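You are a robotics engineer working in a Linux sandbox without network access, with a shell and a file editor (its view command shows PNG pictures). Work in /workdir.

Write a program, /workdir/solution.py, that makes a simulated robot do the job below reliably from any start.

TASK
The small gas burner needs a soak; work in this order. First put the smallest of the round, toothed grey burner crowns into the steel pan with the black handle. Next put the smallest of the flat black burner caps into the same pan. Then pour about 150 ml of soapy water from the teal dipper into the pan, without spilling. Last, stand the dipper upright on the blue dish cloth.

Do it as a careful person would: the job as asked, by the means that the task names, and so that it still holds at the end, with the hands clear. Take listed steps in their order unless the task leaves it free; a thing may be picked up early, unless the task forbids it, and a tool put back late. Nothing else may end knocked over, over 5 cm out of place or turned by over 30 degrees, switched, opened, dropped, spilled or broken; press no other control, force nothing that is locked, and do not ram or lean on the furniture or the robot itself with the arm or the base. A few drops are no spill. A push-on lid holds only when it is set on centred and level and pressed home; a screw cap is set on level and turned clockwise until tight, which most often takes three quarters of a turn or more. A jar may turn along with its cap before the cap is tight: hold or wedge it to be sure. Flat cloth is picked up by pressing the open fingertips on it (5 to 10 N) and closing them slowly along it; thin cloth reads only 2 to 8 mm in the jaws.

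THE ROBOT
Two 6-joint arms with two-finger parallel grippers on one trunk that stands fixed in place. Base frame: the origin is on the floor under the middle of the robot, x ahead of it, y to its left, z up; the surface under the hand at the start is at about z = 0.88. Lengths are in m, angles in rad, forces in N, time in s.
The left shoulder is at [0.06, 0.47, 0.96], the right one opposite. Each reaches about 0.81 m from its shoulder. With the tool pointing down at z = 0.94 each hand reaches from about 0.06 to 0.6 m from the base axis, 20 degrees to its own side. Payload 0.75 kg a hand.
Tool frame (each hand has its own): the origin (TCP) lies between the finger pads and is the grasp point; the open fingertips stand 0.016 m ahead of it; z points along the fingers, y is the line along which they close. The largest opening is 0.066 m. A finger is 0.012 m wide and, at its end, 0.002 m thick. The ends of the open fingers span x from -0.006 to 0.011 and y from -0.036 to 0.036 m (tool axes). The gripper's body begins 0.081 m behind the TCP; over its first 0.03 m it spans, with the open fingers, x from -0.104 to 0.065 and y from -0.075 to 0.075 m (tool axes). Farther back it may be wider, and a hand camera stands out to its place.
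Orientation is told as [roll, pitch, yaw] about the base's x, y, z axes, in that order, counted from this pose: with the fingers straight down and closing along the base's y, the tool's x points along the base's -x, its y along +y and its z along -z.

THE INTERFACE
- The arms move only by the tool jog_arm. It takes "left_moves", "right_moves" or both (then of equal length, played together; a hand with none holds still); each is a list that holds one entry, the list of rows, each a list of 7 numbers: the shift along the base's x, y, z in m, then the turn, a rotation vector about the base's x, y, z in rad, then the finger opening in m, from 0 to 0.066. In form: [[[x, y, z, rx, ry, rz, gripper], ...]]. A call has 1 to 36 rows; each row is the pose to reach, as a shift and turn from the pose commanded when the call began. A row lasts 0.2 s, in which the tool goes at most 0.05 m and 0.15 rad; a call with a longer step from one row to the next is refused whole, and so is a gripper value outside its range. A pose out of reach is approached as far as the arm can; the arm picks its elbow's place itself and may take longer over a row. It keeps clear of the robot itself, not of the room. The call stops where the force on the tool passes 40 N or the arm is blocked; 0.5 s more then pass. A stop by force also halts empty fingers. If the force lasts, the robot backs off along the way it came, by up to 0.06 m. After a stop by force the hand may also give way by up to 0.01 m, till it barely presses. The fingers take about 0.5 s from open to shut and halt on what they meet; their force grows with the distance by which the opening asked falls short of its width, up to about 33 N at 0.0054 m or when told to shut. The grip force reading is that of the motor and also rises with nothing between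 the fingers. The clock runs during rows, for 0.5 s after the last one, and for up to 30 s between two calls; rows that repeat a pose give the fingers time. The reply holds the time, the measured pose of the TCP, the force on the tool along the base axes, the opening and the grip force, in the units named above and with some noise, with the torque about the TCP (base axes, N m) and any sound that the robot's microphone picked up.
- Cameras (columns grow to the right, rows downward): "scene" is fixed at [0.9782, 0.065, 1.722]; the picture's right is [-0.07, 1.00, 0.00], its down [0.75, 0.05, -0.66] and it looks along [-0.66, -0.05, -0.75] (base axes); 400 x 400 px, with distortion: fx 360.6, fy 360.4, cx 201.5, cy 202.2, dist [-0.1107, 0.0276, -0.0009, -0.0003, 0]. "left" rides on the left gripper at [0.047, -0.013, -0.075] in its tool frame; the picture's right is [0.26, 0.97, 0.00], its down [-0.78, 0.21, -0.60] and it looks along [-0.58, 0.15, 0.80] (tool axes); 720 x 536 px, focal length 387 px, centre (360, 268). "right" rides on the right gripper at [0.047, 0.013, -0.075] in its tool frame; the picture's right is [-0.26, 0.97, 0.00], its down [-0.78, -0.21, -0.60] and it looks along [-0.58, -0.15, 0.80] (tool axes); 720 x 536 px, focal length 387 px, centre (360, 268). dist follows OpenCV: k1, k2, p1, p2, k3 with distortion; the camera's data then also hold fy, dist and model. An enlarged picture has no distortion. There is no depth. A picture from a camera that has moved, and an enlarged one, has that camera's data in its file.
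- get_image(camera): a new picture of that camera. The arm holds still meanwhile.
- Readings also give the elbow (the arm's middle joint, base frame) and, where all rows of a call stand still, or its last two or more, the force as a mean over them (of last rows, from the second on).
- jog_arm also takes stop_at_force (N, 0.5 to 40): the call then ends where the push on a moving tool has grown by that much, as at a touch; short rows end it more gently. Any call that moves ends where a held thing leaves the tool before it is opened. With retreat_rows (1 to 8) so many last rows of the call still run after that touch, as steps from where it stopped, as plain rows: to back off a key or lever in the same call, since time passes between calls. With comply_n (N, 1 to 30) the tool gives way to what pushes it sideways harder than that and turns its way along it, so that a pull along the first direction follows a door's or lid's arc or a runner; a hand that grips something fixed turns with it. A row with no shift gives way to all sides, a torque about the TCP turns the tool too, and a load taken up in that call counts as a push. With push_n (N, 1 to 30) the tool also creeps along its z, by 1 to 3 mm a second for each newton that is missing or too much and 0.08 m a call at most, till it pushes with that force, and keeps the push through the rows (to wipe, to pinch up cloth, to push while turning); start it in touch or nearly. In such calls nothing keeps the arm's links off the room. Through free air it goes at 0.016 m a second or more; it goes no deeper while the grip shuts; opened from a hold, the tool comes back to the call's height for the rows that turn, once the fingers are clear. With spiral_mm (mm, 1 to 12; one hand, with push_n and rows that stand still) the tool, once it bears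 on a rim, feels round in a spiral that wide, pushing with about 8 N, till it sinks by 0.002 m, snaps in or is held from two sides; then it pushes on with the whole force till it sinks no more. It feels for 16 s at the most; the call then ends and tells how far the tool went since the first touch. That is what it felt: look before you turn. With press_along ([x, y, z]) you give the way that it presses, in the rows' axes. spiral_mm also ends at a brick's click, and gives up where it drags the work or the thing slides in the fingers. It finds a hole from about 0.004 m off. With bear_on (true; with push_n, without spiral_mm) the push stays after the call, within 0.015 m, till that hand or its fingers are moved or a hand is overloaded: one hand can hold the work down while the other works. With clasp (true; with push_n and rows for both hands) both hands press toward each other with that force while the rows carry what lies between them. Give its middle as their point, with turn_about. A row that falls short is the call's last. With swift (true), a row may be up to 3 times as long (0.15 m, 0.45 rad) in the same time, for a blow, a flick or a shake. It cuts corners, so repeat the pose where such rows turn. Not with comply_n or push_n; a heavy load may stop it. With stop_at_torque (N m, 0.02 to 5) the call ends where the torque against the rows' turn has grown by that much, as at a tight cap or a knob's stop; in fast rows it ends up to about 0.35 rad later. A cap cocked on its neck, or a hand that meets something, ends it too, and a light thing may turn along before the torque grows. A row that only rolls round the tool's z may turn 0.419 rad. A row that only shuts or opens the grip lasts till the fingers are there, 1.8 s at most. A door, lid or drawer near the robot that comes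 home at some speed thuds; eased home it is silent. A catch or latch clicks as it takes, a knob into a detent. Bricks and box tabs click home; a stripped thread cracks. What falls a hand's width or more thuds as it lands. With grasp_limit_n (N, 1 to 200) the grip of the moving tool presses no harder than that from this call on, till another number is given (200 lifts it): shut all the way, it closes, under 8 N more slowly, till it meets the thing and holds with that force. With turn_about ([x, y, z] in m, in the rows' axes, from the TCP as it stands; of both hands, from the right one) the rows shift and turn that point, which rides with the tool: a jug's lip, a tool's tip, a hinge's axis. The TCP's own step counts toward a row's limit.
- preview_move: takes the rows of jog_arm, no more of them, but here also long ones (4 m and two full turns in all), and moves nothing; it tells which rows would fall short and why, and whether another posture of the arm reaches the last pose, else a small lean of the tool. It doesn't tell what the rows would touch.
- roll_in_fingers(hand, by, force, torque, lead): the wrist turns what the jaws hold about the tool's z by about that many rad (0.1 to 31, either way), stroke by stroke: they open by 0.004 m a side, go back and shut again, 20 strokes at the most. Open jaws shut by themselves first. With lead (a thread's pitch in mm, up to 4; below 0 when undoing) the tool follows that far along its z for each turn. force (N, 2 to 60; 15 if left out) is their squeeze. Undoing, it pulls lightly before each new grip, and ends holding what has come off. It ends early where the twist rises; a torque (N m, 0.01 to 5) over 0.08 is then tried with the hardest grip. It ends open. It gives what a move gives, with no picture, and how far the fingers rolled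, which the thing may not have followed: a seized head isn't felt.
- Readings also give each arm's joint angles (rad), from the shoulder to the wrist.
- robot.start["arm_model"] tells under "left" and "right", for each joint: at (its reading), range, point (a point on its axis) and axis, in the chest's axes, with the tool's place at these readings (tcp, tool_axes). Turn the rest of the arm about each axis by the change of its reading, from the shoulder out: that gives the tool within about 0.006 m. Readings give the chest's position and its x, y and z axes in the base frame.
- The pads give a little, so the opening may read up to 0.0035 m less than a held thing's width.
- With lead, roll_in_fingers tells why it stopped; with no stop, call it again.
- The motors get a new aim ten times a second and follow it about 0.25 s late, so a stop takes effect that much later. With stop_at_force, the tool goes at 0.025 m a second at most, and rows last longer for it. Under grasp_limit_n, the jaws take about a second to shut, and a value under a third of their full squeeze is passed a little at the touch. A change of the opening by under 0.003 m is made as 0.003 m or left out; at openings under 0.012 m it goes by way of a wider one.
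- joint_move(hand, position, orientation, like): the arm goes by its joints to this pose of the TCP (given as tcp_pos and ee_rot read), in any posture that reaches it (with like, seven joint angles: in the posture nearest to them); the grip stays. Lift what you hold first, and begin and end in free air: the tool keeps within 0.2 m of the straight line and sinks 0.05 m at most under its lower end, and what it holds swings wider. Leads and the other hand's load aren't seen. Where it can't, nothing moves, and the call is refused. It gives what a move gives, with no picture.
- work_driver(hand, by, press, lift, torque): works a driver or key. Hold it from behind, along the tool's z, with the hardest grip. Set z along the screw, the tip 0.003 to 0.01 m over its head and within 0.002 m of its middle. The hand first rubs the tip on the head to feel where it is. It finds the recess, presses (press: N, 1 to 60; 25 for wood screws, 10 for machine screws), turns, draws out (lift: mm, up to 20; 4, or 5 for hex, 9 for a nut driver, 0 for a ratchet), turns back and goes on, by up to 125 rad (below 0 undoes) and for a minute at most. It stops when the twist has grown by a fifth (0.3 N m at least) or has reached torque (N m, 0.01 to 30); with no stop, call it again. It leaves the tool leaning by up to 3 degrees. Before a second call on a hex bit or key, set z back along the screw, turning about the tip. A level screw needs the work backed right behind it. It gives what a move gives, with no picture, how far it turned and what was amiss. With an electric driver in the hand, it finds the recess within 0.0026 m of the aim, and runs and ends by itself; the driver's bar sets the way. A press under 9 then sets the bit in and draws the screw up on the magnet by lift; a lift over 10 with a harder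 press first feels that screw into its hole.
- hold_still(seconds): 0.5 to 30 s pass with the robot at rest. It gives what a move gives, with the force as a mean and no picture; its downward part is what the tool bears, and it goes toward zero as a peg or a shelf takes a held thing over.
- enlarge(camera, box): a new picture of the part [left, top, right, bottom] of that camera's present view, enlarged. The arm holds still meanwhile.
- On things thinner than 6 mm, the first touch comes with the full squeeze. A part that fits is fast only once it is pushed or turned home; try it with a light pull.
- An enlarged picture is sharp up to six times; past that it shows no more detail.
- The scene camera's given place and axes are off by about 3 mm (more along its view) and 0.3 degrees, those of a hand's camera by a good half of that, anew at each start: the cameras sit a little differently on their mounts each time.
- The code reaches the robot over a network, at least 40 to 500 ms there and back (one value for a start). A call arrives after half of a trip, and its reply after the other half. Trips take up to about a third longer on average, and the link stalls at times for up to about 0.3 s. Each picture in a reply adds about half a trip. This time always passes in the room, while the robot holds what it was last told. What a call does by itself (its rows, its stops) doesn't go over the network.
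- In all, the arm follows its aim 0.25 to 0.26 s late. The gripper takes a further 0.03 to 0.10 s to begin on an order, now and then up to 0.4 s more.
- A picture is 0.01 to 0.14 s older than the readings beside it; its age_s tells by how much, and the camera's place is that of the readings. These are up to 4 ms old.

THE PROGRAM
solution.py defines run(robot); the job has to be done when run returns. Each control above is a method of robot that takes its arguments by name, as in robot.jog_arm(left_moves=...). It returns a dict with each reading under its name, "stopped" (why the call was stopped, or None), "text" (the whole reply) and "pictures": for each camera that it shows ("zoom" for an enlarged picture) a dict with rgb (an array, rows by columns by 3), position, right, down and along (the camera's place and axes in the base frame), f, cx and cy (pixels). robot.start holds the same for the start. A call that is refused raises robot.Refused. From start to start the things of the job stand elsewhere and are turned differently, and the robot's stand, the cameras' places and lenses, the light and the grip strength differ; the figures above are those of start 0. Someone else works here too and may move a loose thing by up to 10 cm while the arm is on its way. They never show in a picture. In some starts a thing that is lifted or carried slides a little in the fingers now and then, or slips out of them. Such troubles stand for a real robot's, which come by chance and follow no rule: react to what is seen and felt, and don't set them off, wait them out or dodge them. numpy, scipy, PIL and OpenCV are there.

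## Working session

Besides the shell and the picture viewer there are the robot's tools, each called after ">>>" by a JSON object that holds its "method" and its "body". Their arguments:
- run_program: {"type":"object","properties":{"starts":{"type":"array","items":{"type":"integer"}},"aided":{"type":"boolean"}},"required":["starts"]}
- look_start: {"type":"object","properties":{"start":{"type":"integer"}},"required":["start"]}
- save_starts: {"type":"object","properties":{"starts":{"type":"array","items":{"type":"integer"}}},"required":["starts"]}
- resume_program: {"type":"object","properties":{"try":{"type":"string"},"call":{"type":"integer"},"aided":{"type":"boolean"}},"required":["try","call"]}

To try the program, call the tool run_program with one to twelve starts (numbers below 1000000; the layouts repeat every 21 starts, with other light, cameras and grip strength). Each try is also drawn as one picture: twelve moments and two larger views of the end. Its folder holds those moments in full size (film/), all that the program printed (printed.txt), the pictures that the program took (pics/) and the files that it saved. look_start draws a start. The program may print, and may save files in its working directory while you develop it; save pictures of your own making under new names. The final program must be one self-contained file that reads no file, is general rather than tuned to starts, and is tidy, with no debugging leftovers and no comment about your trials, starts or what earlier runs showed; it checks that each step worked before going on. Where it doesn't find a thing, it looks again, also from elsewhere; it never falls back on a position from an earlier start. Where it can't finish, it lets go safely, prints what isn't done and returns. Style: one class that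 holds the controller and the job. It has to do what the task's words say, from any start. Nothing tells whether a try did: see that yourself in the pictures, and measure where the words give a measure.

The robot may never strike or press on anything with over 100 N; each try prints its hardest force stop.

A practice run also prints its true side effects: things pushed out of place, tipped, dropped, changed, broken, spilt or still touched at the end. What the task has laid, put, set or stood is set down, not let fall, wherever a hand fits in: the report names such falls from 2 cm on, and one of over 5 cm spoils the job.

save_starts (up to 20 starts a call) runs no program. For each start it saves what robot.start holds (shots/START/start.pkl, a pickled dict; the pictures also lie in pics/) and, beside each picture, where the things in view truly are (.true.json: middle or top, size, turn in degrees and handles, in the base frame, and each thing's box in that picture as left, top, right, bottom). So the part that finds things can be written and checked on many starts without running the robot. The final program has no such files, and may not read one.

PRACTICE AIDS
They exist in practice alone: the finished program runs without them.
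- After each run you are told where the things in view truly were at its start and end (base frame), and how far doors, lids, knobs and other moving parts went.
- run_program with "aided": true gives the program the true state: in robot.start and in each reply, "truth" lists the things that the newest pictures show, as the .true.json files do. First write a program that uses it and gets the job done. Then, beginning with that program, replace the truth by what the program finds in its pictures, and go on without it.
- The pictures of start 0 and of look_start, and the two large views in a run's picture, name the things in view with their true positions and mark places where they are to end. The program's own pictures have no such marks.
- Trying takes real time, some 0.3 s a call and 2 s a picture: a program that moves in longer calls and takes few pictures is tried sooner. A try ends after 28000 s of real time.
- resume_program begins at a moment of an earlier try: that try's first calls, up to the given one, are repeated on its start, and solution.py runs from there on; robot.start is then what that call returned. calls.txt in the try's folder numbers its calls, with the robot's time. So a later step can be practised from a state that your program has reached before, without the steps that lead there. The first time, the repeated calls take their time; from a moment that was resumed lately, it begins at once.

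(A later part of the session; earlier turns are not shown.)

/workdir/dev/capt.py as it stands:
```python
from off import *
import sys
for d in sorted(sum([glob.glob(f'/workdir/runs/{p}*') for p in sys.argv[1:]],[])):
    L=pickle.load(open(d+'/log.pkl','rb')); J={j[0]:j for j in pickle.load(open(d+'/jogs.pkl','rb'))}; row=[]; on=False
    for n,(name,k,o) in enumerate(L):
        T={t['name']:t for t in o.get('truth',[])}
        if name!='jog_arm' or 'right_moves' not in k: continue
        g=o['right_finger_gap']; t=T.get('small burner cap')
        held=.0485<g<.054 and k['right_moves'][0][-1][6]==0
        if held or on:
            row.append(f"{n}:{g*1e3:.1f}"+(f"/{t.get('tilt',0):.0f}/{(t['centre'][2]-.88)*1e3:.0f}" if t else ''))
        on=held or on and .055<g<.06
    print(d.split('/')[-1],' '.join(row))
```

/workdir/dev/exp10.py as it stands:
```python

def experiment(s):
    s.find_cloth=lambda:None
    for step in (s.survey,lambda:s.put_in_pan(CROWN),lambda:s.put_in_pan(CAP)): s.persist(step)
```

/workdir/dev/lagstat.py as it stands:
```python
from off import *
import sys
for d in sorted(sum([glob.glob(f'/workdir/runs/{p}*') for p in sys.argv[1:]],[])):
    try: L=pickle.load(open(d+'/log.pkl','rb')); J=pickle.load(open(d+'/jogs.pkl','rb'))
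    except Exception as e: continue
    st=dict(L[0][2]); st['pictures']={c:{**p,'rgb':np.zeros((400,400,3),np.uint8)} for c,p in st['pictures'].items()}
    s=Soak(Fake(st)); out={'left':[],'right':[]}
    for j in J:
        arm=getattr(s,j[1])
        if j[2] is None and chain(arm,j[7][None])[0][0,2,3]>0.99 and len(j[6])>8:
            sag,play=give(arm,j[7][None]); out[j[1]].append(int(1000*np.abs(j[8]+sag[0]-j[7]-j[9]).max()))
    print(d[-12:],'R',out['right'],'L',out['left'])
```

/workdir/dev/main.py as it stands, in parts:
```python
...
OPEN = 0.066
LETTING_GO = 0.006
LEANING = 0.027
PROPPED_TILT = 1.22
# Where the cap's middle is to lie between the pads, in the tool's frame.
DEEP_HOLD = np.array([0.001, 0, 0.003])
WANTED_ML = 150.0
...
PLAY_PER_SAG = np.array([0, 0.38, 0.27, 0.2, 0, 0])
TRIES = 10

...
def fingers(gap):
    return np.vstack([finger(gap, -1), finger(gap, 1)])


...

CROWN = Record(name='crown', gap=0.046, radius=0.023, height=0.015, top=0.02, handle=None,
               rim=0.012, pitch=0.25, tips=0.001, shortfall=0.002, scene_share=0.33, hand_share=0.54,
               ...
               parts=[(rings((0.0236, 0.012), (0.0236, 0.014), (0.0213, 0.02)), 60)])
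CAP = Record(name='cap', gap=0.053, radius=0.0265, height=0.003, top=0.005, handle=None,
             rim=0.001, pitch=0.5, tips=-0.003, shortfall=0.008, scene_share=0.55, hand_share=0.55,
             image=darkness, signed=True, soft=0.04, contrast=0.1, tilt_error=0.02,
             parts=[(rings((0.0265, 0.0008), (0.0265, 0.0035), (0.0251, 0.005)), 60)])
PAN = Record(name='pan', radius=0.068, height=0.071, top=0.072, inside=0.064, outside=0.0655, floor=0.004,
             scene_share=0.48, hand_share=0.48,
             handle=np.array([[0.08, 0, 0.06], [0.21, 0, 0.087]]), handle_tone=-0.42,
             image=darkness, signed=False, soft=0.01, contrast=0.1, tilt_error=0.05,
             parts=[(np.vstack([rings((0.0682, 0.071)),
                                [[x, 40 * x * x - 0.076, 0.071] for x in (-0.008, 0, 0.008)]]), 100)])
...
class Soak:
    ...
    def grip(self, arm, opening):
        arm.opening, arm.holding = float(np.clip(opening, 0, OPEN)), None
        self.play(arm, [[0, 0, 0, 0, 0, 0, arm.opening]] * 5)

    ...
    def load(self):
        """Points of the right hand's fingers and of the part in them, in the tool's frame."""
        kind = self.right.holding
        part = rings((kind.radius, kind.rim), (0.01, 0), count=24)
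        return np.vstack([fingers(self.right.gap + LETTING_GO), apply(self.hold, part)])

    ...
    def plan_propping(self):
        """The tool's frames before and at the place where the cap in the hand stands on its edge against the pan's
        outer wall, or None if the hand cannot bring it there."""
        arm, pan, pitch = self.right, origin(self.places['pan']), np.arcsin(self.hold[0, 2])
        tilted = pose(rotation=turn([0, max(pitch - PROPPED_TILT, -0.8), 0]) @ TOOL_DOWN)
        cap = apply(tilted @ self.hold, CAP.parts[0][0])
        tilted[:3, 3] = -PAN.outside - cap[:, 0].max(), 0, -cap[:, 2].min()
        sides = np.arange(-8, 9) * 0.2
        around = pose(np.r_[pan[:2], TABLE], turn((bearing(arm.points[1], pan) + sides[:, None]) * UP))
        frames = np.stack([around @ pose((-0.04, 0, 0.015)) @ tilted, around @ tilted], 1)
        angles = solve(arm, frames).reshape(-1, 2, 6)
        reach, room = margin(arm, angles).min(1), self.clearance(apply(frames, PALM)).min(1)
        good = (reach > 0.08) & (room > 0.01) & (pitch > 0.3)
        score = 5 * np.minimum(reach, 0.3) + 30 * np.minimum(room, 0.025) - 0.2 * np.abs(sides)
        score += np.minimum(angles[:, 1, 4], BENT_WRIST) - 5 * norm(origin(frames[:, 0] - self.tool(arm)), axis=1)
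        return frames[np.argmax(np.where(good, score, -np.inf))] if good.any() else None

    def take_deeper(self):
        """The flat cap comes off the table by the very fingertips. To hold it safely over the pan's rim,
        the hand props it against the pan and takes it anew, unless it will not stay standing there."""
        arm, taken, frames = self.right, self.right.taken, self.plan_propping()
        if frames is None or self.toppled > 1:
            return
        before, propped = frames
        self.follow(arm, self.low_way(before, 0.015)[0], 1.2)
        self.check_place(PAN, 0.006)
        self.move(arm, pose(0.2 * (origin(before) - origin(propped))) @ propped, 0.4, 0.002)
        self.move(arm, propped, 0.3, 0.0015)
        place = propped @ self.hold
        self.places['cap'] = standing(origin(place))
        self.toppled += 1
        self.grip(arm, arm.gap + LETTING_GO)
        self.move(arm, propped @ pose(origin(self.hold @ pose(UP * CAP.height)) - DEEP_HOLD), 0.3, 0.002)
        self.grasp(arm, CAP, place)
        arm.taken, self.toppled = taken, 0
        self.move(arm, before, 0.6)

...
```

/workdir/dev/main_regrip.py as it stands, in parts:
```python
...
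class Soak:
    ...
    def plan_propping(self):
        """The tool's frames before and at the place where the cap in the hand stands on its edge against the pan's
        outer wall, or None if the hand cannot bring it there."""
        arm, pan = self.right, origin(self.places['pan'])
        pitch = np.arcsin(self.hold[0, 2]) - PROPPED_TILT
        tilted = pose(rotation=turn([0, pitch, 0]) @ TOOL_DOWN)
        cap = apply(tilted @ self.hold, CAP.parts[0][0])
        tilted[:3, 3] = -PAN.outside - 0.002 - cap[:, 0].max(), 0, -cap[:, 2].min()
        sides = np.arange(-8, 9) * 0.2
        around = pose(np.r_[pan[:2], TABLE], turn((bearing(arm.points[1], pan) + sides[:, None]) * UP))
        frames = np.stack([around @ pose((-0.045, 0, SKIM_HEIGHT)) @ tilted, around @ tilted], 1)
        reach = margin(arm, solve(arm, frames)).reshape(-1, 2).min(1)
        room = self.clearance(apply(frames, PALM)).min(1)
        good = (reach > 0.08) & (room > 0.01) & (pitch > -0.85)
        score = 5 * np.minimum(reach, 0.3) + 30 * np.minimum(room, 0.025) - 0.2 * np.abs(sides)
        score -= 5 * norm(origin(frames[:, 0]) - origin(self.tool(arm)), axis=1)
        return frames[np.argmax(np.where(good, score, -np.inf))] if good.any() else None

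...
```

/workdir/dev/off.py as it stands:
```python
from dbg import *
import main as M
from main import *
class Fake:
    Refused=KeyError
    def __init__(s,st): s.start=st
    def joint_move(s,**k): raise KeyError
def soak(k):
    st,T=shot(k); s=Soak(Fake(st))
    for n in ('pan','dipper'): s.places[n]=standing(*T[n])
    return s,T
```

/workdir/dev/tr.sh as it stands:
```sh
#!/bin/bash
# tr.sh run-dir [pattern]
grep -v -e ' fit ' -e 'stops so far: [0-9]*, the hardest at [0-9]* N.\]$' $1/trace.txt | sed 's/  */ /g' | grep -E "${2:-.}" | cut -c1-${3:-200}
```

>>> {"method": "run_program", "body": {"starts": [235,233,200,243,247,241,58,109], "aided": true}}

```text
start 235: the program ran to its end; ended at 324 s after 140 calls; force stops 0; side effects: none; picture: runs/056_start235/film.png
truly, at the start (base frame, m): small burner crown middle [0.473, -0.207, 0.89], turned -62.0 degrees; milk pan middle [0.353, -0.044, 0.929], turned -170.0 degrees; small burner cap middle [0.4, -0.295, 0.882], turned 19.0 degrees; water dipper middle [0.362, 0.16, 0.925], turned -177.0 degrees; dish cloth middle [0.628, 0.113, 0.881], its own corners [[0.521, 0.209, 0.881], [0.529, 0.013, 0.881], [0.728, 0.02, 0.881], [0.72, 0.217, 0.881]], 100% lying open; washing up bowl middle [0.685, 0.505, 0.955], turned 0.0 degrees; top drawer middle [0.467, 0.375, 0.756], slid to 0.0 (shut 0.0, open 0.475)
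truly, at the end (base frame, m): small burner crown middle [0.431, -0.035, 0.897], turned 170.0 degrees; milk pan middle [0.355, -0.044, 0.929], turned -169.0 degrees; small burner cap middle [0.445, -0.002, 0.896], turned -55.0 degrees; water dipper middle [0.362, 0.16, 0.925], turned -177.0 degrees; dish cloth middle [0.628, 0.113, 0.881], its own corners [[0.521, 0.209, 0.881], [0.529, 0.013, 0.881], [0.728, 0.02, 0.881], [0.72, 0.217, 0.881]], 100% lying open; wok burner crown middle [0.672, -0.253, 0.891], turned -90.0 degrees; soap bar middle [0.659, -0.357, 0.893], turned -36.0 degrees; top drawer middle [0.467, 0.375, 0.756], slid to 0.0 (shut 0.0, open 0.475)
truly, parts that move: top drawer slides from 0 (shut) to 475 (open) mm: 0 at the start, 0 to 0 on the way, 0 at the end; cleaning cupboard door turns from 0 (shut) to 108 (open) degrees: 0 at the start, 0 to 0 on the way, 0 at the end
Trying again: the crown is not where it was.
Trying again: the cap slipped out of the hand.

start 233: the program ran to its end; ended at 360 s after 159 calls; force stops 0; side effects: none; picture: runs/056_start233/film.png
truly, at the start (base frame, m): small burner crown middle [0.28, -0.223, 0.89], turned -93.0 degrees; milk pan middle [0.515, -0.064, 0.929], turned 0.0 degrees; small burner cap middle [0.443, -0.236, 0.882], turned 179.0 degrees; water dipper middle [0.322, 0.261, 0.925], turned 97.0 degrees; dish cloth middle [0.628, 0.113, 0.881], its own corners [[0.521, 0.209, 0.881], [0.529, 0.013, 0.881], [0.728, 0.02, 0.881], [0.72, 0.217, 0.881]], 100% lying open
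truly, at the end (base frame, m): small burner crown middle [0.44, -0.055, 0.897], turned 105.0 degrees; milk pan middle [0.517, -0.059, 0.929], turned 0.0 degrees; small burner cap middle [0.466, -0.043, 0.897], turned 68.0 degrees; water dipper middle [0.322, 0.261, 0.925], turned 97.0 degrees; dish cloth middle [0.628, 0.113, 0.881], its own corners [[0.521, 0.209, 0.881], [0.529, 0.013, 0.881], [0.728, 0.02, 0.881], [0.72, 0.217, 0.881]], 100% lying open; wok burner crown middle [0.672, -0.253, 0.891], turned -90.0 degrees; soap bar middle [0.659, -0.357, 0.893], turned -36.0 degrees; scouring sponge middle [0.774, -0.224, 0.89]; top drawer middle [0.467, 0.375, 0.756], slid to 0.0 (shut 0.0, open 0.475)
truly, parts that move: top drawer slides from 0 (shut) to 475 (open) mm: 0 at the start, 0 to 0 on the way, 0 at the end
Trying again: the fingers missed the cap.
Trying again: the cap slipped out of the hand.

start 200: the program ran to its end; ended at 214 s after 93 calls; force stops 0; side effects: none; picture: runs/056_start200/film.png
truly, at the start (base frame, m): small burner crown middle [0.36, -0.315, 0.89], turned -149.0 degrees; milk pan middle [0.515, -0.063, 0.929], turned 0.0 degrees; small burner cap middle [0.48, -0.354, 0.882], turned 19.0 degrees; water dipper middle [0.34, 0.224, 0.925], turned -123.0 degrees; dish cloth middle [0.628, 0.113, 0.881], its own corners [[0.521, 0.21, 0.881], [0.529, 0.013, 0.881], [0.728, 0.02, 0.881], [0.72, 0.217, 0.881]], 100% lying open; washing up bowl middle [0.685, 0.505, 0.955], turned 0.0 degrees
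truly, at the end (base frame, m): small burner crown middle [0.435, -0.057, 0.897], turned 31.0 degrees; milk pan middle [0.515, -0.062, 0.929], turned -3.0 degrees; small burner cap middle [0.467, -0.047, 0.896], turned 157.0 degrees; water dipper middle [0.34, 0.224, 0.925], turned -123.0 degrees; dish cloth middle [0.628, 0.113, 0.881], its own corners [[0.521, 0.21, 0.881], [0.529, 0.013, 0.881], [0.728, 0.02, 0.881], [0.72, 0.217, 0.881]], 100% lying open; wok burner crown middle [0.672, -0.253, 0.891], turned -90.0 degrees; soap bar middle [0.659, -0.357, 0.893], turned -36.0 degrees; scouring sponge middle [0.774, -0.224, 0.89]

start 243: the program ran to its end; ended at 229 s after 114 calls; force stops 0; side effects: none; picture: runs/056_start243/film.png
truly, at the start (base frame, m): small burner crown middle [0.303, -0.32, 0.89], turned -33.0 degrees; milk pan middle [0.354, -0.121, 0.929], turned -151.0 degrees; small burner cap middle [0.492, -0.328, 0.882], turned 0.0 degrees; water dipper middle [0.383, 0.194, 0.925], turned 110.0 degrees; dish cloth middle [0.628, 0.063, 0.881], its own corners [[0.521, 0.159, 0.881], [0.529, -0.037, 0.881], [0.728, -0.03, 0.881], [0.72, 0.167, 0.881]], 100% lying open; washing up bowl middle [0.685, 0.455, 0.955], turned 0.0 degrees
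truly, at the end (base frame, m): small burner crown middle [0.425, -0.083, 0.897], turned -151.0 degrees; milk pan middle [0.354, -0.122, 0.929], turned -150.0 degrees; small burner cap middle [0.4, -0.063, 0.897], turned -14.0 degrees; water dipper middle [0.383, 0.194, 0.925], turned 110.0 degrees; dish cloth middle [0.628, 0.063, 0.881], its own corners [[0.521, 0.159, 0.881], [0.529, -0.037, 0.881], [0.728, -0.03, 0.881], [0.72, 0.167, 0.881]], 100% lying open; wok burner crown middle [0.672, -0.303, 0.891], turned -90.0 degrees; soap bar middle [0.659, -0.407, 0.893], turned -36.0 degrees
truly, parts that move: cleaning cupboard door turns from 0 (shut) to 108 (open) degrees: 0 at the start, 0 to 0 on the way, 0 at the end; top drawer slides from 0 (shut) to 475 (open) mm: 0 at the start, 0 to 0 on the way, 0 at the end
Trying again: the crown is not where it was.

start 247: the program ran to its end; ended at 231 s after 102 calls; force stops 0; side effects: none; picture: runs/056_start247/film.png
truly, at the start (base frame, m): small burner crown middle [0.453, -0.209, 0.89], turned -130.0 degrees; milk pan middle [0.362, 0.016, 0.929], turned 170.0 degrees; small burner cap middle [0.369, -0.238, 0.882], turned -103.0 degrees; water dipper middle [0.352, 0.355, 0.925], turned 74.0 degrees; dish cloth middle [0.628, 0.163, 0.881], its own corners [[0.521, 0.259, 0.881], [0.529, 0.063, 0.881], [0.728, 0.07, 0.881], [0.72, 0.267, 0.881]], 100% lying open
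truly, at the end (base frame, m): small burner crown middle [0.432, -0.002, 0.897], turned 91.0 degrees; milk pan middle [0.358, 0.015, 0.929], turned 170.0 degrees; small burner cap middle [0.445, 0.03, 0.896], turned 71.0 degrees; water dipper middle [0.352, 0.355, 0.925], turned 74.0 degrees; dish cloth middle [0.628, 0.163, 0.881], its own corners [[0.521, 0.259, 0.881], [0.529, 0.063, 0.881], [0.728, 0.07, 0.881], [0.72, 0.267, 0.881]], 100% lying open; wok burner crown middle [0.672, -0.203, 0.891], turned -90.0 degrees; soap bar middle [0.659, -0.307, 0.893], turned -36.0 degrees; top drawer middle [0.467, 0.425, 0.756], slid to 0.0 (shut 0.0, open 0.475); scouring sponge middle [0.774, -0.174, 0.89]
truly, parts that move: top drawer slides from 0 (shut) to 475 (open) mm: 0 at the start, 0 to 0 on the way, 0 at the end

start 241: the program ran to its end; ended at 196 s after 95 calls; force stops 0; side effects: none; picture: runs/056_start241/film.png
truly, at the start (base frame, m): small burner crown middle [0.321, -0.123, 0.89], turned -122.0 degrees; milk pan middle [0.515, -0.063, 0.929], turned 0.0 degrees; small burner cap middle [0.334, -0.273, 0.882], turned -5.0 degrees; water dipper middle [0.333, 0.126, 0.925], turned 180.0 degrees; dish cloth middle [0.628, 0.113, 0.881], its own corners [[0.521, 0.21, 0.881], [0.529, 0.013, 0.881], [0.728, 0.02, 0.881], [0.72, 0.217, 0.881]], 100% lying open
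truly, at the end (base frame, m): small burner crown middle [0.441, -0.065, 0.897], turned -82.0 degrees; milk pan middle [0.516, -0.061, 0.929], turned 0.0 degrees; small burner cap middle [0.464, -0.051, 0.898], turned -164.0 degrees; water dipper middle [0.333, 0.126, 0.925], turned 180.0 degrees; dish cloth middle [0.628, 0.113, 0.881], its own corners [[0.521, 0.21, 0.881], [0.529, 0.013, 0.881], [0.728, 0.02, 0.881], [0.72, 0.217, 0.881]], 100% lying open; wok burner crown middle [0.672, -0.253, 0.891], turned -90.0 degrees; soap bar middle [0.659, -0.357, 0.893], turned -36.0 degrees; scouring sponge middle [0.774, -0.224, 0.89]; top drawer middle [0.467, 0.375, 0.756], slid to 0.0 (shut 0.0, open 0.475)
truly, parts that move: top drawer slides from 0 (shut) to 475 (open) mm: 0 at the start, 0 to 0 on the way, 0 at the end

start 58: the program ran to its end; ended at 245 s after 97 calls; force stops 0; side effects: none; picture: runs/056_start58/film.png
truly, at the start (base frame, m): small burner crown middle [0.453, -0.209, 0.89], turned -130.0 degrees; milk pan middle [0.362, 0.016, 0.929], turned 170.0 degrees; small burner cap middle [0.369, -0.238, 0.882], turned -103.0 degrees; water dipper middle [0.352, 0.355, 0.925], turned 74.0 degrees; dish cloth middle [0.628, 0.163, 0.881], its own corners [[0.521, 0.259, 0.881], [0.529, 0.063, 0.881], [0.728, 0.07, 0.881], [0.72, 0.267, 0.881]], 100% lying open
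truly, at the end (base frame, m): small burner crown middle [0.443, -0.004, 0.897], turned 91.0 degrees; milk pan middle [0.364, 0.015, 0.929], turned 170.0 degrees; small burner cap middle [0.442, 0.031, 0.896], turned 85.0 degrees; water dipper middle [0.352, 0.355, 0.925], turned 74.0 degrees; dish cloth middle [0.628, 0.163, 0.881], its own corners [[0.521, 0.259, 0.881], [0.529, 0.063, 0.881], [0.728, 0.07, 0.881], [0.72, 0.267, 0.881]], 100% lying open; wok burner crown middle [0.672, -0.203, 0.891], turned -90.0 degrees; soap bar middle [0.659, -0.307, 0.893], turned -36.0 degrees; top drawer middle [0.467, 0.425, 0.756], slid to 0.0 (shut 0.0, open 0.475); scouring sponge middle [0.774, -0.174, 0.89]
truly, parts that move: top drawer slides from 0 (shut) to 475 (open) mm: 0 at the start, 0 to 0 on the way, 0 at the end

start 109: the program ran to its end; ended at 456 s after 221 calls; force stops 0; side effects: none; picture: runs/056_start109/film.png
truly, at the start (base frame, m): small burner crown middle [0.473, -0.207, 0.89], turned -62.0 degrees; milk pan middle [0.353, -0.044, 0.929], turned -170.0 degrees; small burner cap middle [0.4, -0.295, 0.882], turned 19.0 degrees; water dipper middle [0.362, 0.16, 0.925], turned -177.0 degrees; dish cloth middle [0.628, 0.113, 0.881], its own corners [[0.521, 0.21, 0.881], [0.529, 0.013, 0.881], [0.728, 0.02, 0.881], [0.72, 0.217, 0.881]], 100% lying open; washing up bowl middle [0.685, 0.505, 0.955], turned 0.0 degrees; top drawer middle [0.467, 0.375, 0.756], slid to 0.0 (shut 0.0, open 0.475)
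truly, at the end (base frame, m): small burner crown middle [0.431, -0.027, 0.897], turned -162.0 degrees; milk pan middle [0.353, -0.041, 0.929], turned -169.0 degrees; small burner cap middle [0.439, 0.003, 0.897], turned 138.0 degrees; water dipper middle [0.362, 0.16, 0.925], turned -177.0 degrees; dish cloth middle [0.628, 0.113, 0.881], its own corners [[0.521, 0.21, 0.881], [0.529, 0.013, 0.881], [0.728, 0.02, 0.881], [0.72, 0.217, 0.881]], 100% lying open; wok burner crown middle [0.672, -0.253, 0.891], turned -90.0 degrees; soap bar middle [0.659, -0.357, 0.893], turned -36.0 degrees; scouring sponge middle [0.774, -0.224, 0.89]; top drawer middle [0.467, 0.375, 0.756], slid to 0.0 (shut 0.0, open 0.475)
truly, parts that move: top drawer slides from 0 (shut) to 475 (open) mm: 0 at the start, 0 to 0 on the way, 0 at the end; cleaning cupboard door turns from 0 (shut) to 108 (open) degrees: 0 at the start, 0 to 0 on the way, 0 at the end
Trying again: the cap is not where it was.
Trying again: the cap slipped out of the hand.
Trying again: the cap slipped out of the hand.
Trying again: the cap slipped out of the hand.
```

```bash
cd /workdir/dev; python capt.py 056; python lagstat.py 056; grep -h take_over ../runs/056_start{235,233,109}/trace.txt | cut -c1-100; python capd.py 056_start233 | head -30
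```

```text
056_start109 84:52.4/0/2 85:52.4/0/25 86:0.0/0/2 119:52.6/1/3 120:52.6/1/22 121:52.6/35/35 122:0.0/0/2 154:52.4/0/2 155:52.4/1/22 156:52.4/35/34 157:0.0/0/2 191:52.6/0/2 192:52.6/0/25 193:52.6/40/34 194:52.1/72/41 196:52.1/72/28 197:52.1/72/26 198:52.1/72/26 199:52.1/70/26 200:58.0/70/26 201:58.0/68/26 202:58.0/68/26 203:58.0/68/26 204:52.4/68/26 205:52.4/68/41 206:52.4/39/54 207:52.4/32/51 209:52.4/6/49 210:52.4/6/45 211:52.4/5/30 212:58.5/22/17 213:58.5/22/17 214:65.5/22/17
056_start200 69:52.4/0/2 70:52.4/1/21 71:52.4/71/44 73:52.4/70/29 74:52.4/72/26 75:52.4/72/26 76:52.4/72/26 77:58.3/72/26 78:58.3/69/26 79:58.3/69/26 80:50.6/70/26 81:50.6/69/48 82:50.6/54/55 84:50.2/10/49 85:50.2/11/41 86:50.2/11/29 87:56.3/21/17 88:56.3/20/16 89:66.1/20/16
056_start233 70:52.2/0/2 71:52.2/1/21 72:52.2/40/37 73:52.2/70/42 75:52.2/70/30 76:52.2/84/27 77:58.1/94/27 78:58.1/180/2 79:0.0/180/2 101:52.5/180/2 102:52.5/179/24 103:0.0/180/2 135:52.5/180/2 136:52.5/179/22 137:52.5/138/37 138:52.5/110/42 140:52.5/110/31 141:52.5/110/30 142:52.5/110/26 143:52.5/109/26 144:58.5/109/26 145:58.5/109/26 146:52.2/109/26 147:52.2/110/45 148:52.2/122/55 150:52.2/172/54 151:52.2/172/46 152:52.2/172/35 153:58.5/157/17 154:58.5/157/17 155:65.9/157/17
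056_start235 82:52.5/0/3 83:52.5/0/24 84:52.5/36/38 85:0.0/0/2 116:52.5/0/2 117:52.5/1/23 118:52.5/32/33 119:52.5/70/46 121:52.5/70/29 122:52.5/70/28 123:52.5/70/28 124:58.4/71/26 125:58.4/71/26 126:52.5/71/26 127:52.5/70/47 128:52.5/38/57 129:52.5/32/53 131:52.5/3/46 132:52.5/4/40 133:52.5/4/26 134:58.4/19/16 135:58.4/19/16 136:66.1/19/16
056_start241 71:52.5/0/2 72:52.5/1/21 73:52.5/38/40 74:52.5/71/46 76:52.5/71/29 77:52.5/71/27 78:52.5/71/27 79:58.5/71/26 80:58.5/71/26 81:52.5/71/26 82:52.5/71/44 83:52.5/59/55 85:52.5/9/49 86:52.5/8/45 87:52.5/8/45 88:52.5/8/29 89:58.5/24/18 90:58.5/24/18 91:65.4/24/18
056_start243 86:52.5/0/3 87:52.5/1/17 88:52.5/40/33 89:52.5/70/41 91:52.4/70/30 92:52.4/70/27 93:52.4/70/26 94:52.5/70/26 95:52.5/70/26 96:58.5/70/26 97:58.5/69/26 98:58.5/69/26 99:58.5/69/26 100:49.3/69/27 101:49.3/69/48 102:49.3/52/57 103:49.3/12/40 105:49.3/7/51 106:49.3/7/47 107:49.3/8/32 108:55.4/22/17 109:55.4/21/17 110:66.0/21/17
056_start247 74:52.6/0/2 75:52.6/0/20 76:52.4/27/30 77:52.4/67/47 79:52.4/67/32 80:52.4/67/30 81:52.4/70/26 82:52.4/70/27 83:52.4/70/26 84:58.3/70/26 85:58.3/70/26 86:52.6/70/26 87:52.6/69/45 88:51.9/36/47 89:51.9/32/42 91:51.9/3/38 92:51.9/4/30 93:51.9/24/18 94:51.9/23/18 95:51.9/22/17 96:58.1/21/17 97:58.5/20/16 98:65.6/20/16
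056_start58 73:52.5/0/2 74:52.5/1/16 75:52.5/29/30 76:52.5/70/45 78:52.5/70/31 79:52.5/70/28 80:52.5/70/26 81:58.8/67/26 82:58.8/67/26 83:50.7/66/25 84:50.7/65/47 85:50.7/38/58 86:50.7/29/48 88:50.3/3/52 89:50.3/3/47 90:50.3/2/29 91:54.8/20/16
056_start109 R [6, 5, 4, 5, 3, 5, 5, 5, 7, 3, 7, 3, 4, 5, 7, 3, 9, 16, 4, 4, 3, 5, 3, 3, 12, 17, 23, 9, 3, 10, 2, 7, 7, 4, 10, 19, 28, 3, 6, 5, 6, 4, 9, 6, 8, 5, 7, 14] L []
056_start200 R [5, 3, 6, 5, 4, 4, 7, 3, 6, 4, 2, 5, 2, 4, 4, 5] L []
056_start233 R [4, 8, 6, 6, 3, 5, 6, 3, 9, 15, 1, 7, 7, 5, 6, 4, 6, 9, 28, 6, 5, 5, 4, 6, 12, 6, 7, 5, 8, 9] L [2]
056_start235 R [5, 5, 5, 7, 6, 5, 5, 5, 13, 6, 5, 7, 10, 3, 6, 6, 5, 10, 28, 4, 4, 4, 7, 8, 5, 4, 7, 12, 5] L []
056_start241 R [9, 7, 3, 6, 4, 8, 3, 7, 8, 9, 9, 9, 9, 5, 6, 12, 9] L [3]
056_start243 R [6, 6, 7, 7, 8, 3, 4, 6, 8, 5, 3, 2, 4, 8, 4, 9, 3, 5, 5] L []
056_start247 R [8, 3, 16, 4, 7, 5, 5, 14, 4, 5, 14, 8, 6, 3, 9, 4] L [3]
/056_start58 R [7, 4, 2, 5, 6, 3, 5, 11, 2, 11, 3, 5, 4, 8, 13, 11] L [5]
[1-1 t1 c0.0] take_over(left) -> None 
[2-2 t2 c0.0] take_over(right) -> None 
  [88-88 t190 c0.0] take_over(right) -> None 
[1-1 t1 c0.0] take_over(left) -> None 
[2-2 t2 c0.0] take_over(right) -> None 
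  [106-106 t230 c0.0] take_over(right) -> None 
[1-1 t1 c0.0] take_over(left) -> None 
[2-2 t2 c0.0] take_over(right) -> None 
  [89-89 t162 c0.0] take_over(right) -> None 
  [126-126 t241 c0.0] take_over(right) -> None 
  [161-161 t317 c0.0] take_over(right) -> None 
056_start233
  70: gap 52.2 tilt 0 h 2 in tool [0. 0. 0.] pan 0/0
  71: gap 52.2 tilt 1 h 21 in tool [ 0.1 -0.1  0.1] pan 0/0
  72: gap 52.2 tilt 40 h 37 in tool [-3.   0.1 -0.3] pan 0/0
  73: gap 52.2 tilt 70 h 42 in tool [-3.7 -5.8 -2.9] pan 0/0
  75: gap 52.2 tilt 70 h 30 in tool [-4.3 -5.4 -2.3] pan 0/0
  76: gap 52.2 tilt 84 h 27 in tool [-4.3 -5.6 -3.2] pan 0/0
  77: gap 58.1 tilt 94 h 27 in tool [ 1.3 -7.9 -5.8] pan 1/0
  78: gap 58.1 tilt 180 h 2 in tool [32.1 -7.1 -9.7] pan 1/0
  79: gap 0.0 tilt 180 h 2 in tool [32.4 -6.6 -9.8] pan 0/0
  101: gap 52.5 tilt 180 h 2 in tool [0. 0. 0.] pan 2/0
  102: gap 52.5 tilt 179 h 24 in tool [ 1.2 -0.2  0.5] pan 2/0
  103: gap 0.0 tilt 180 h 2 in tool [-7.3  1.4 36.4] pan 2/0
  135: gap 52.5 tilt 180 h 2 in tool [0. 0. 0.] pan 2/0
  136: gap 52.5 tilt 179 h 22 in tool [ 0.  -0.3 -0.1] pan 2/0
  137: gap 52.5 tilt 138 h 37 in tool [-5.3  0.8 -0.6] pan 2/0
  138: gap 52.5 tilt 110 h 42 in tool [-5.1 -5.6 -1.4] pan 2/0
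  140: gap 52.5 tilt 110 h 31 in tool [-5.  -5.5 -0.6] pan 2/0
  141: gap 52.5 tilt 110 h 30 in tool [-4.9 -5.9 -2. ] pan 2/0
  142: gap 52.5 tilt 110 h 26 in tool [-5.5 -5.4 -0.9] pan 4/0
  143: gap 52.5 tilt 109 h 26 in tool [-5.1 -5.4 -1.6] pan 4/0
  144: gap 58.5 tilt 109 h 26 in tool [-3.6 -6.7 -2.5] pan 4/0
  145: gap 58.5 tilt 109 h 26 in tool [-2.  -4.9 -9.2] pan 4/0
  146: gap 52.2 tilt 109 h 26 in tool [-1.6 -5.3 -9.7] pan 4/0
  147: gap 52.2 tilt 110 h 45 in tool [-2.1 -4.9 -9.6] pan 4/0
  148: gap 52.2 tilt 122 h 55 in tool [ 2.2 -4.4 -9.4] pan 4/0
  150: gap 52.2 tilt 172 h 54 in tool [ 0.4 -3.8 -8.3] pan 4/0
  151: gap 52.2 tilt 172 h 46 in tool [ 0.2 -3.2 -7.9] pan 4/0
  152: gap 52.2 tilt 172 h 35 in tool [ 0.2 -2.5 -8.3] pan 4/0
  153: gap 58.5 tilt 157 h 17 in tool [-3.  -5.4  7.9] pan 4/0
```

```bash
cd /workdir/dev; ./tr.sh ../runs/056_start58 'plan_setting|grip|move|follow|lies_in|>>' 220 | tail -14; python - <<'EOF'
import pickle,numpy as np,glob
np.set_printoptions(suppress=True,linewidth=200,precision=3)
L=pickle.load(open('/workdir/runs/056_start58/log.pkl','rb'))
for n in (90,91,92):
    name,k,o=L[n]; print(n,np.round(np.array(k['right_moves'][0])[[0,-1]],4)); print('\n'.join(l for l in o['text'].split('\n') if not l.startswith(('left','chest'))))
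    print([(t['name'],t['centre'],t.get('yaw'),t.get('tilt'),t.get('foot_top_z')) for t in o['truth'] if 'pan' in t['name'] or 'small' in t['name']])
EOF
```

```text
 [83-83 t195 c0.0] grip(right, 0) -> None gap 0.0507 F [-8.3, -7.1, 1.8] z 0.9071
 [84-84 t198] follow at [ 0.4311 -0.1317 0.9295] miss [-0.7 -0.9 -1.9] q3 1.77 gap 0.0507
 [84-84 t198 c0.0] move(right, <[ 0.4318 -0.1308 0.9314] y-95 l41.2>, 0.6) -> None miss [-0.7 -0.9 -1.9] [-0.2 0.4 0. ] F [14.7, 9.4, -4.5] m 0.82
 [85-84 t198 c0.7] plan_setting() -> <[0.4487 0.0266 0.9146] y81 l25.8> 
 [85-86 t212] follow at [ 0.4292 -0.1308 0.931 ] miss [-1.7 0.9 -2.7] q3 1.77 gap 0.0507
 [88-88 t218] follow at [0.446 0.0041 0.9357] miss [ 0.9 -0.4 1.1] q3 1.03 gap 0.0503
 [89-89 t220] follow at [0.4482 0.0272 0.9306] miss [-0.6 0.6 1. ] q3 0.89 gap 0.0503
 [89-89 t220 c0.0] move(right, <[0.4487 0.0266 0.9296] y81 l25.8>, 0.5, 0.002) -> None miss [-0.6 0.6 1. ] [ 0.1 -0.3 0. ] F [-17.4, -19.5, -3.8] m 0.37
 [90-90 t222] follow at [0.4492 0.0251 0.9123] miss [ 0.5 -1.5 -2.3] q3 0.92 gap 0.0503
 [90-90 t222 c0.0] move(right, <[0.4487 0.0266 0.9146] y81 l25.8>, 0.3, 0.003) -> None miss [ 0.5 -1.5 -2.3] [-0.1 0.4 0. ] F [4.2, 4.1, 5.0] m 0.35
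 [91-91 t224 c0.0] grip(right, 0.0563) -> None gap 0.0548 F [-3.0, -2.9, 2.6] z 0.9124
 [92-92 t228 c0.0] move(right, <[0.4297 0.0034 1.0146] y81 l25.8>, 0.4) -> None miss [ 2.2 -1.2 -0.6] [-0. 0.1 -0.5] F [6.7, 6.4, -5.6] m 0.43
 [93-93 t230 c0.0] grip(right, 0.066) -> None gap 0.0659 F [17.7, 17.8, 3.4] z 1.0170
 [93-97 t243 c0.4] lies_in_pan(cap) -> True err [ 6.7 -5. 0. ] yaw 0.0 true rel [ 4.4 31.8 4. ] tilt 20 pan [ 0.4376 -0.0008 0.88 ]
90 [[-0.001 -0.001 -0.007 -0.006  0.003  0.002  0.   ]
 [ 0.002 -0.003 -0.02  -0.004  0.009 -0.006  0.   ]]
time_s: 221.9
right_tcp_pos: [0.4452, 0.0215, 0.9175]
right_ee_rot: [-0.085, 0.483, -1.798]
right_force: [4.2, 4.1, 5.0]
right_mean force: [2.89, 3.55, 4.72]
right_torque: [-0.28, 0.26, 0.14]
right_finger_gap: 0.0503
right_grip_force: 21.9
right_joint angles: [0.806, 0.778, 0.0, 0.922, 0.36, 1.087, 2.471]
right_elbow: [0.235, -0.2869, 1.132]
right joints allow a turn about the tool's z of: [0.524, -5.411]
[('small burner crown', [0.439, 0.0, 0.895], 85.0, 0, [0.885, 0.905]), ('milk pan', [0.361, 0.014, 0.929], 170.0, 0, [0.88, 0.978]), ('small burner cap', [0.441, 0.026, 0.909], 83.0, 2, [0.905, 0.912])]
91 [[0.    0.    0.    0.    0.    0.    0.056]
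 [0.    0.    0.    0.    0.    0.    0.056]]
time_s: 223.9
right_tcp_pos: [0.4453, 0.0215, 0.9166]
right_ee_rot: [-0.085, 0.483, -1.798]
right_force: [-3.0, -2.9, 2.6]
right_mean force: [-2.3, -1.65, 3.18]
right_torque: [-0.12, 0.0, 0.02]
right_finger_gap: 0.0548
right_grip_force: 0.0
right_joint angles: [0.806, 0.778, 0.0, 0.922, 0.36, 1.086, 2.471]
right_elbow: [0.235, -0.2869, 1.132]
right joints allow a turn about the tool's z of: [0.524, -5.411]
[('small burner crown', [0.443, -0.004, 0.897], 91.0, 29, [0.877, 0.917]), ('milk pan', [0.364, 0.015, 0.929], 170.0, 0, [0.88, 0.978]), ('small burner cap', [0.443, 0.031, 0.896], 86.0, 20, [0.884, 0.908])]
92 [[ 0.     0.     0.026  0.029 -0.028  0.     0.056]
 [-0.024 -0.025  0.128  0.03  -0.038  0.013  0.056]]
time_s: 228.4
right_tcp_pos: [0.4257, -0.0008, 1.0187]
right_ee_rot: [-0.08, 0.487, -1.787]
right_force: [6.7, 6.4, -5.6]
right_mean force: [5.79, 5.41, -5.46]
right_torque: [0.36, -0.21, -0.09]
right_finger_gap: 0.0548
right_grip_force: 0.0
right_joint angles: [0.803, 0.614, 0.0, 0.878, 0.333, 1.283, 2.534]
right_elbow: [0.214, -0.3108, 1.1711]
right joints allow a turn about the tool's z of: [0.524, -5.585]
[('small burner crown', [0.443, -0.004, 0.897], 91.0, 29, [0.877, 0.917]), ('milk pan', [0.364, 0.015, 0.929], 170.0, 0, [0.88, 0.978]), ('small burner cap', [0.442, 0.031, 0.896], 85.0, 20, [0.884, 0.908])]
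```

```bash
cd /workdir/dev; cat > fix33.py <<'EOF'
s=open('main.py').read()
def edit(old,new,n=1):
    global s
    assert s.count(old)==n,(s.count(old),old)
    s=s.replace(old,new)
edit("LETTING_GO = 0.006\n","")
edit("TRIES = 10","TRIES = 14")
edit("DEEP_HOLD = np.array([0.001, 0, 0.003])","DEEP_HOLD = np.array([0.001, 0, 0.002])")
edit("CROWN = Record(name='crown', gap=0.046, radius","CROWN = Record(name='crown', gap=0.046, release=0.0525, radius")
edit("CAP = Record(name='cap', gap=0.053, radius","CAP = Record(name='cap', gap=0.053, release=0.058, radius")
edit("fingers(self.right.gap + LETTING_GO)","fingers(kind.release)")
edit("""        self.toppled += 1
        self.grip(arm, arm.gap + LETTING_GO)
""","""        self.toppled += 1
        self.grip(arm, CAP.release)
""")
edit("self.grip(arm, arm.gap + LETTING_GO)","self.grip(arm, kind.release)")
edit("tilted[:3, 3] = -PAN.outside - cap[:, 0].max(), 0, -cap[:, 2].min()","tilted[:3, 3] = -PAN.outside - 0.002 - cap[:, 0].max(), 0, -cap[:, 2].min()")
open('main.py','w').write(s)
EOF
python fix33.py; grep -n LETTING main.py; awk 'length>120' main.py; python -m pyflakes main.py 2>&1 | head; cat main.py harness.py exp10.py > ../solution.py; python -c "import ast;ast.parse(open('../solution.py').read())"
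```

```text
python3.13: No module named pyflakes
```

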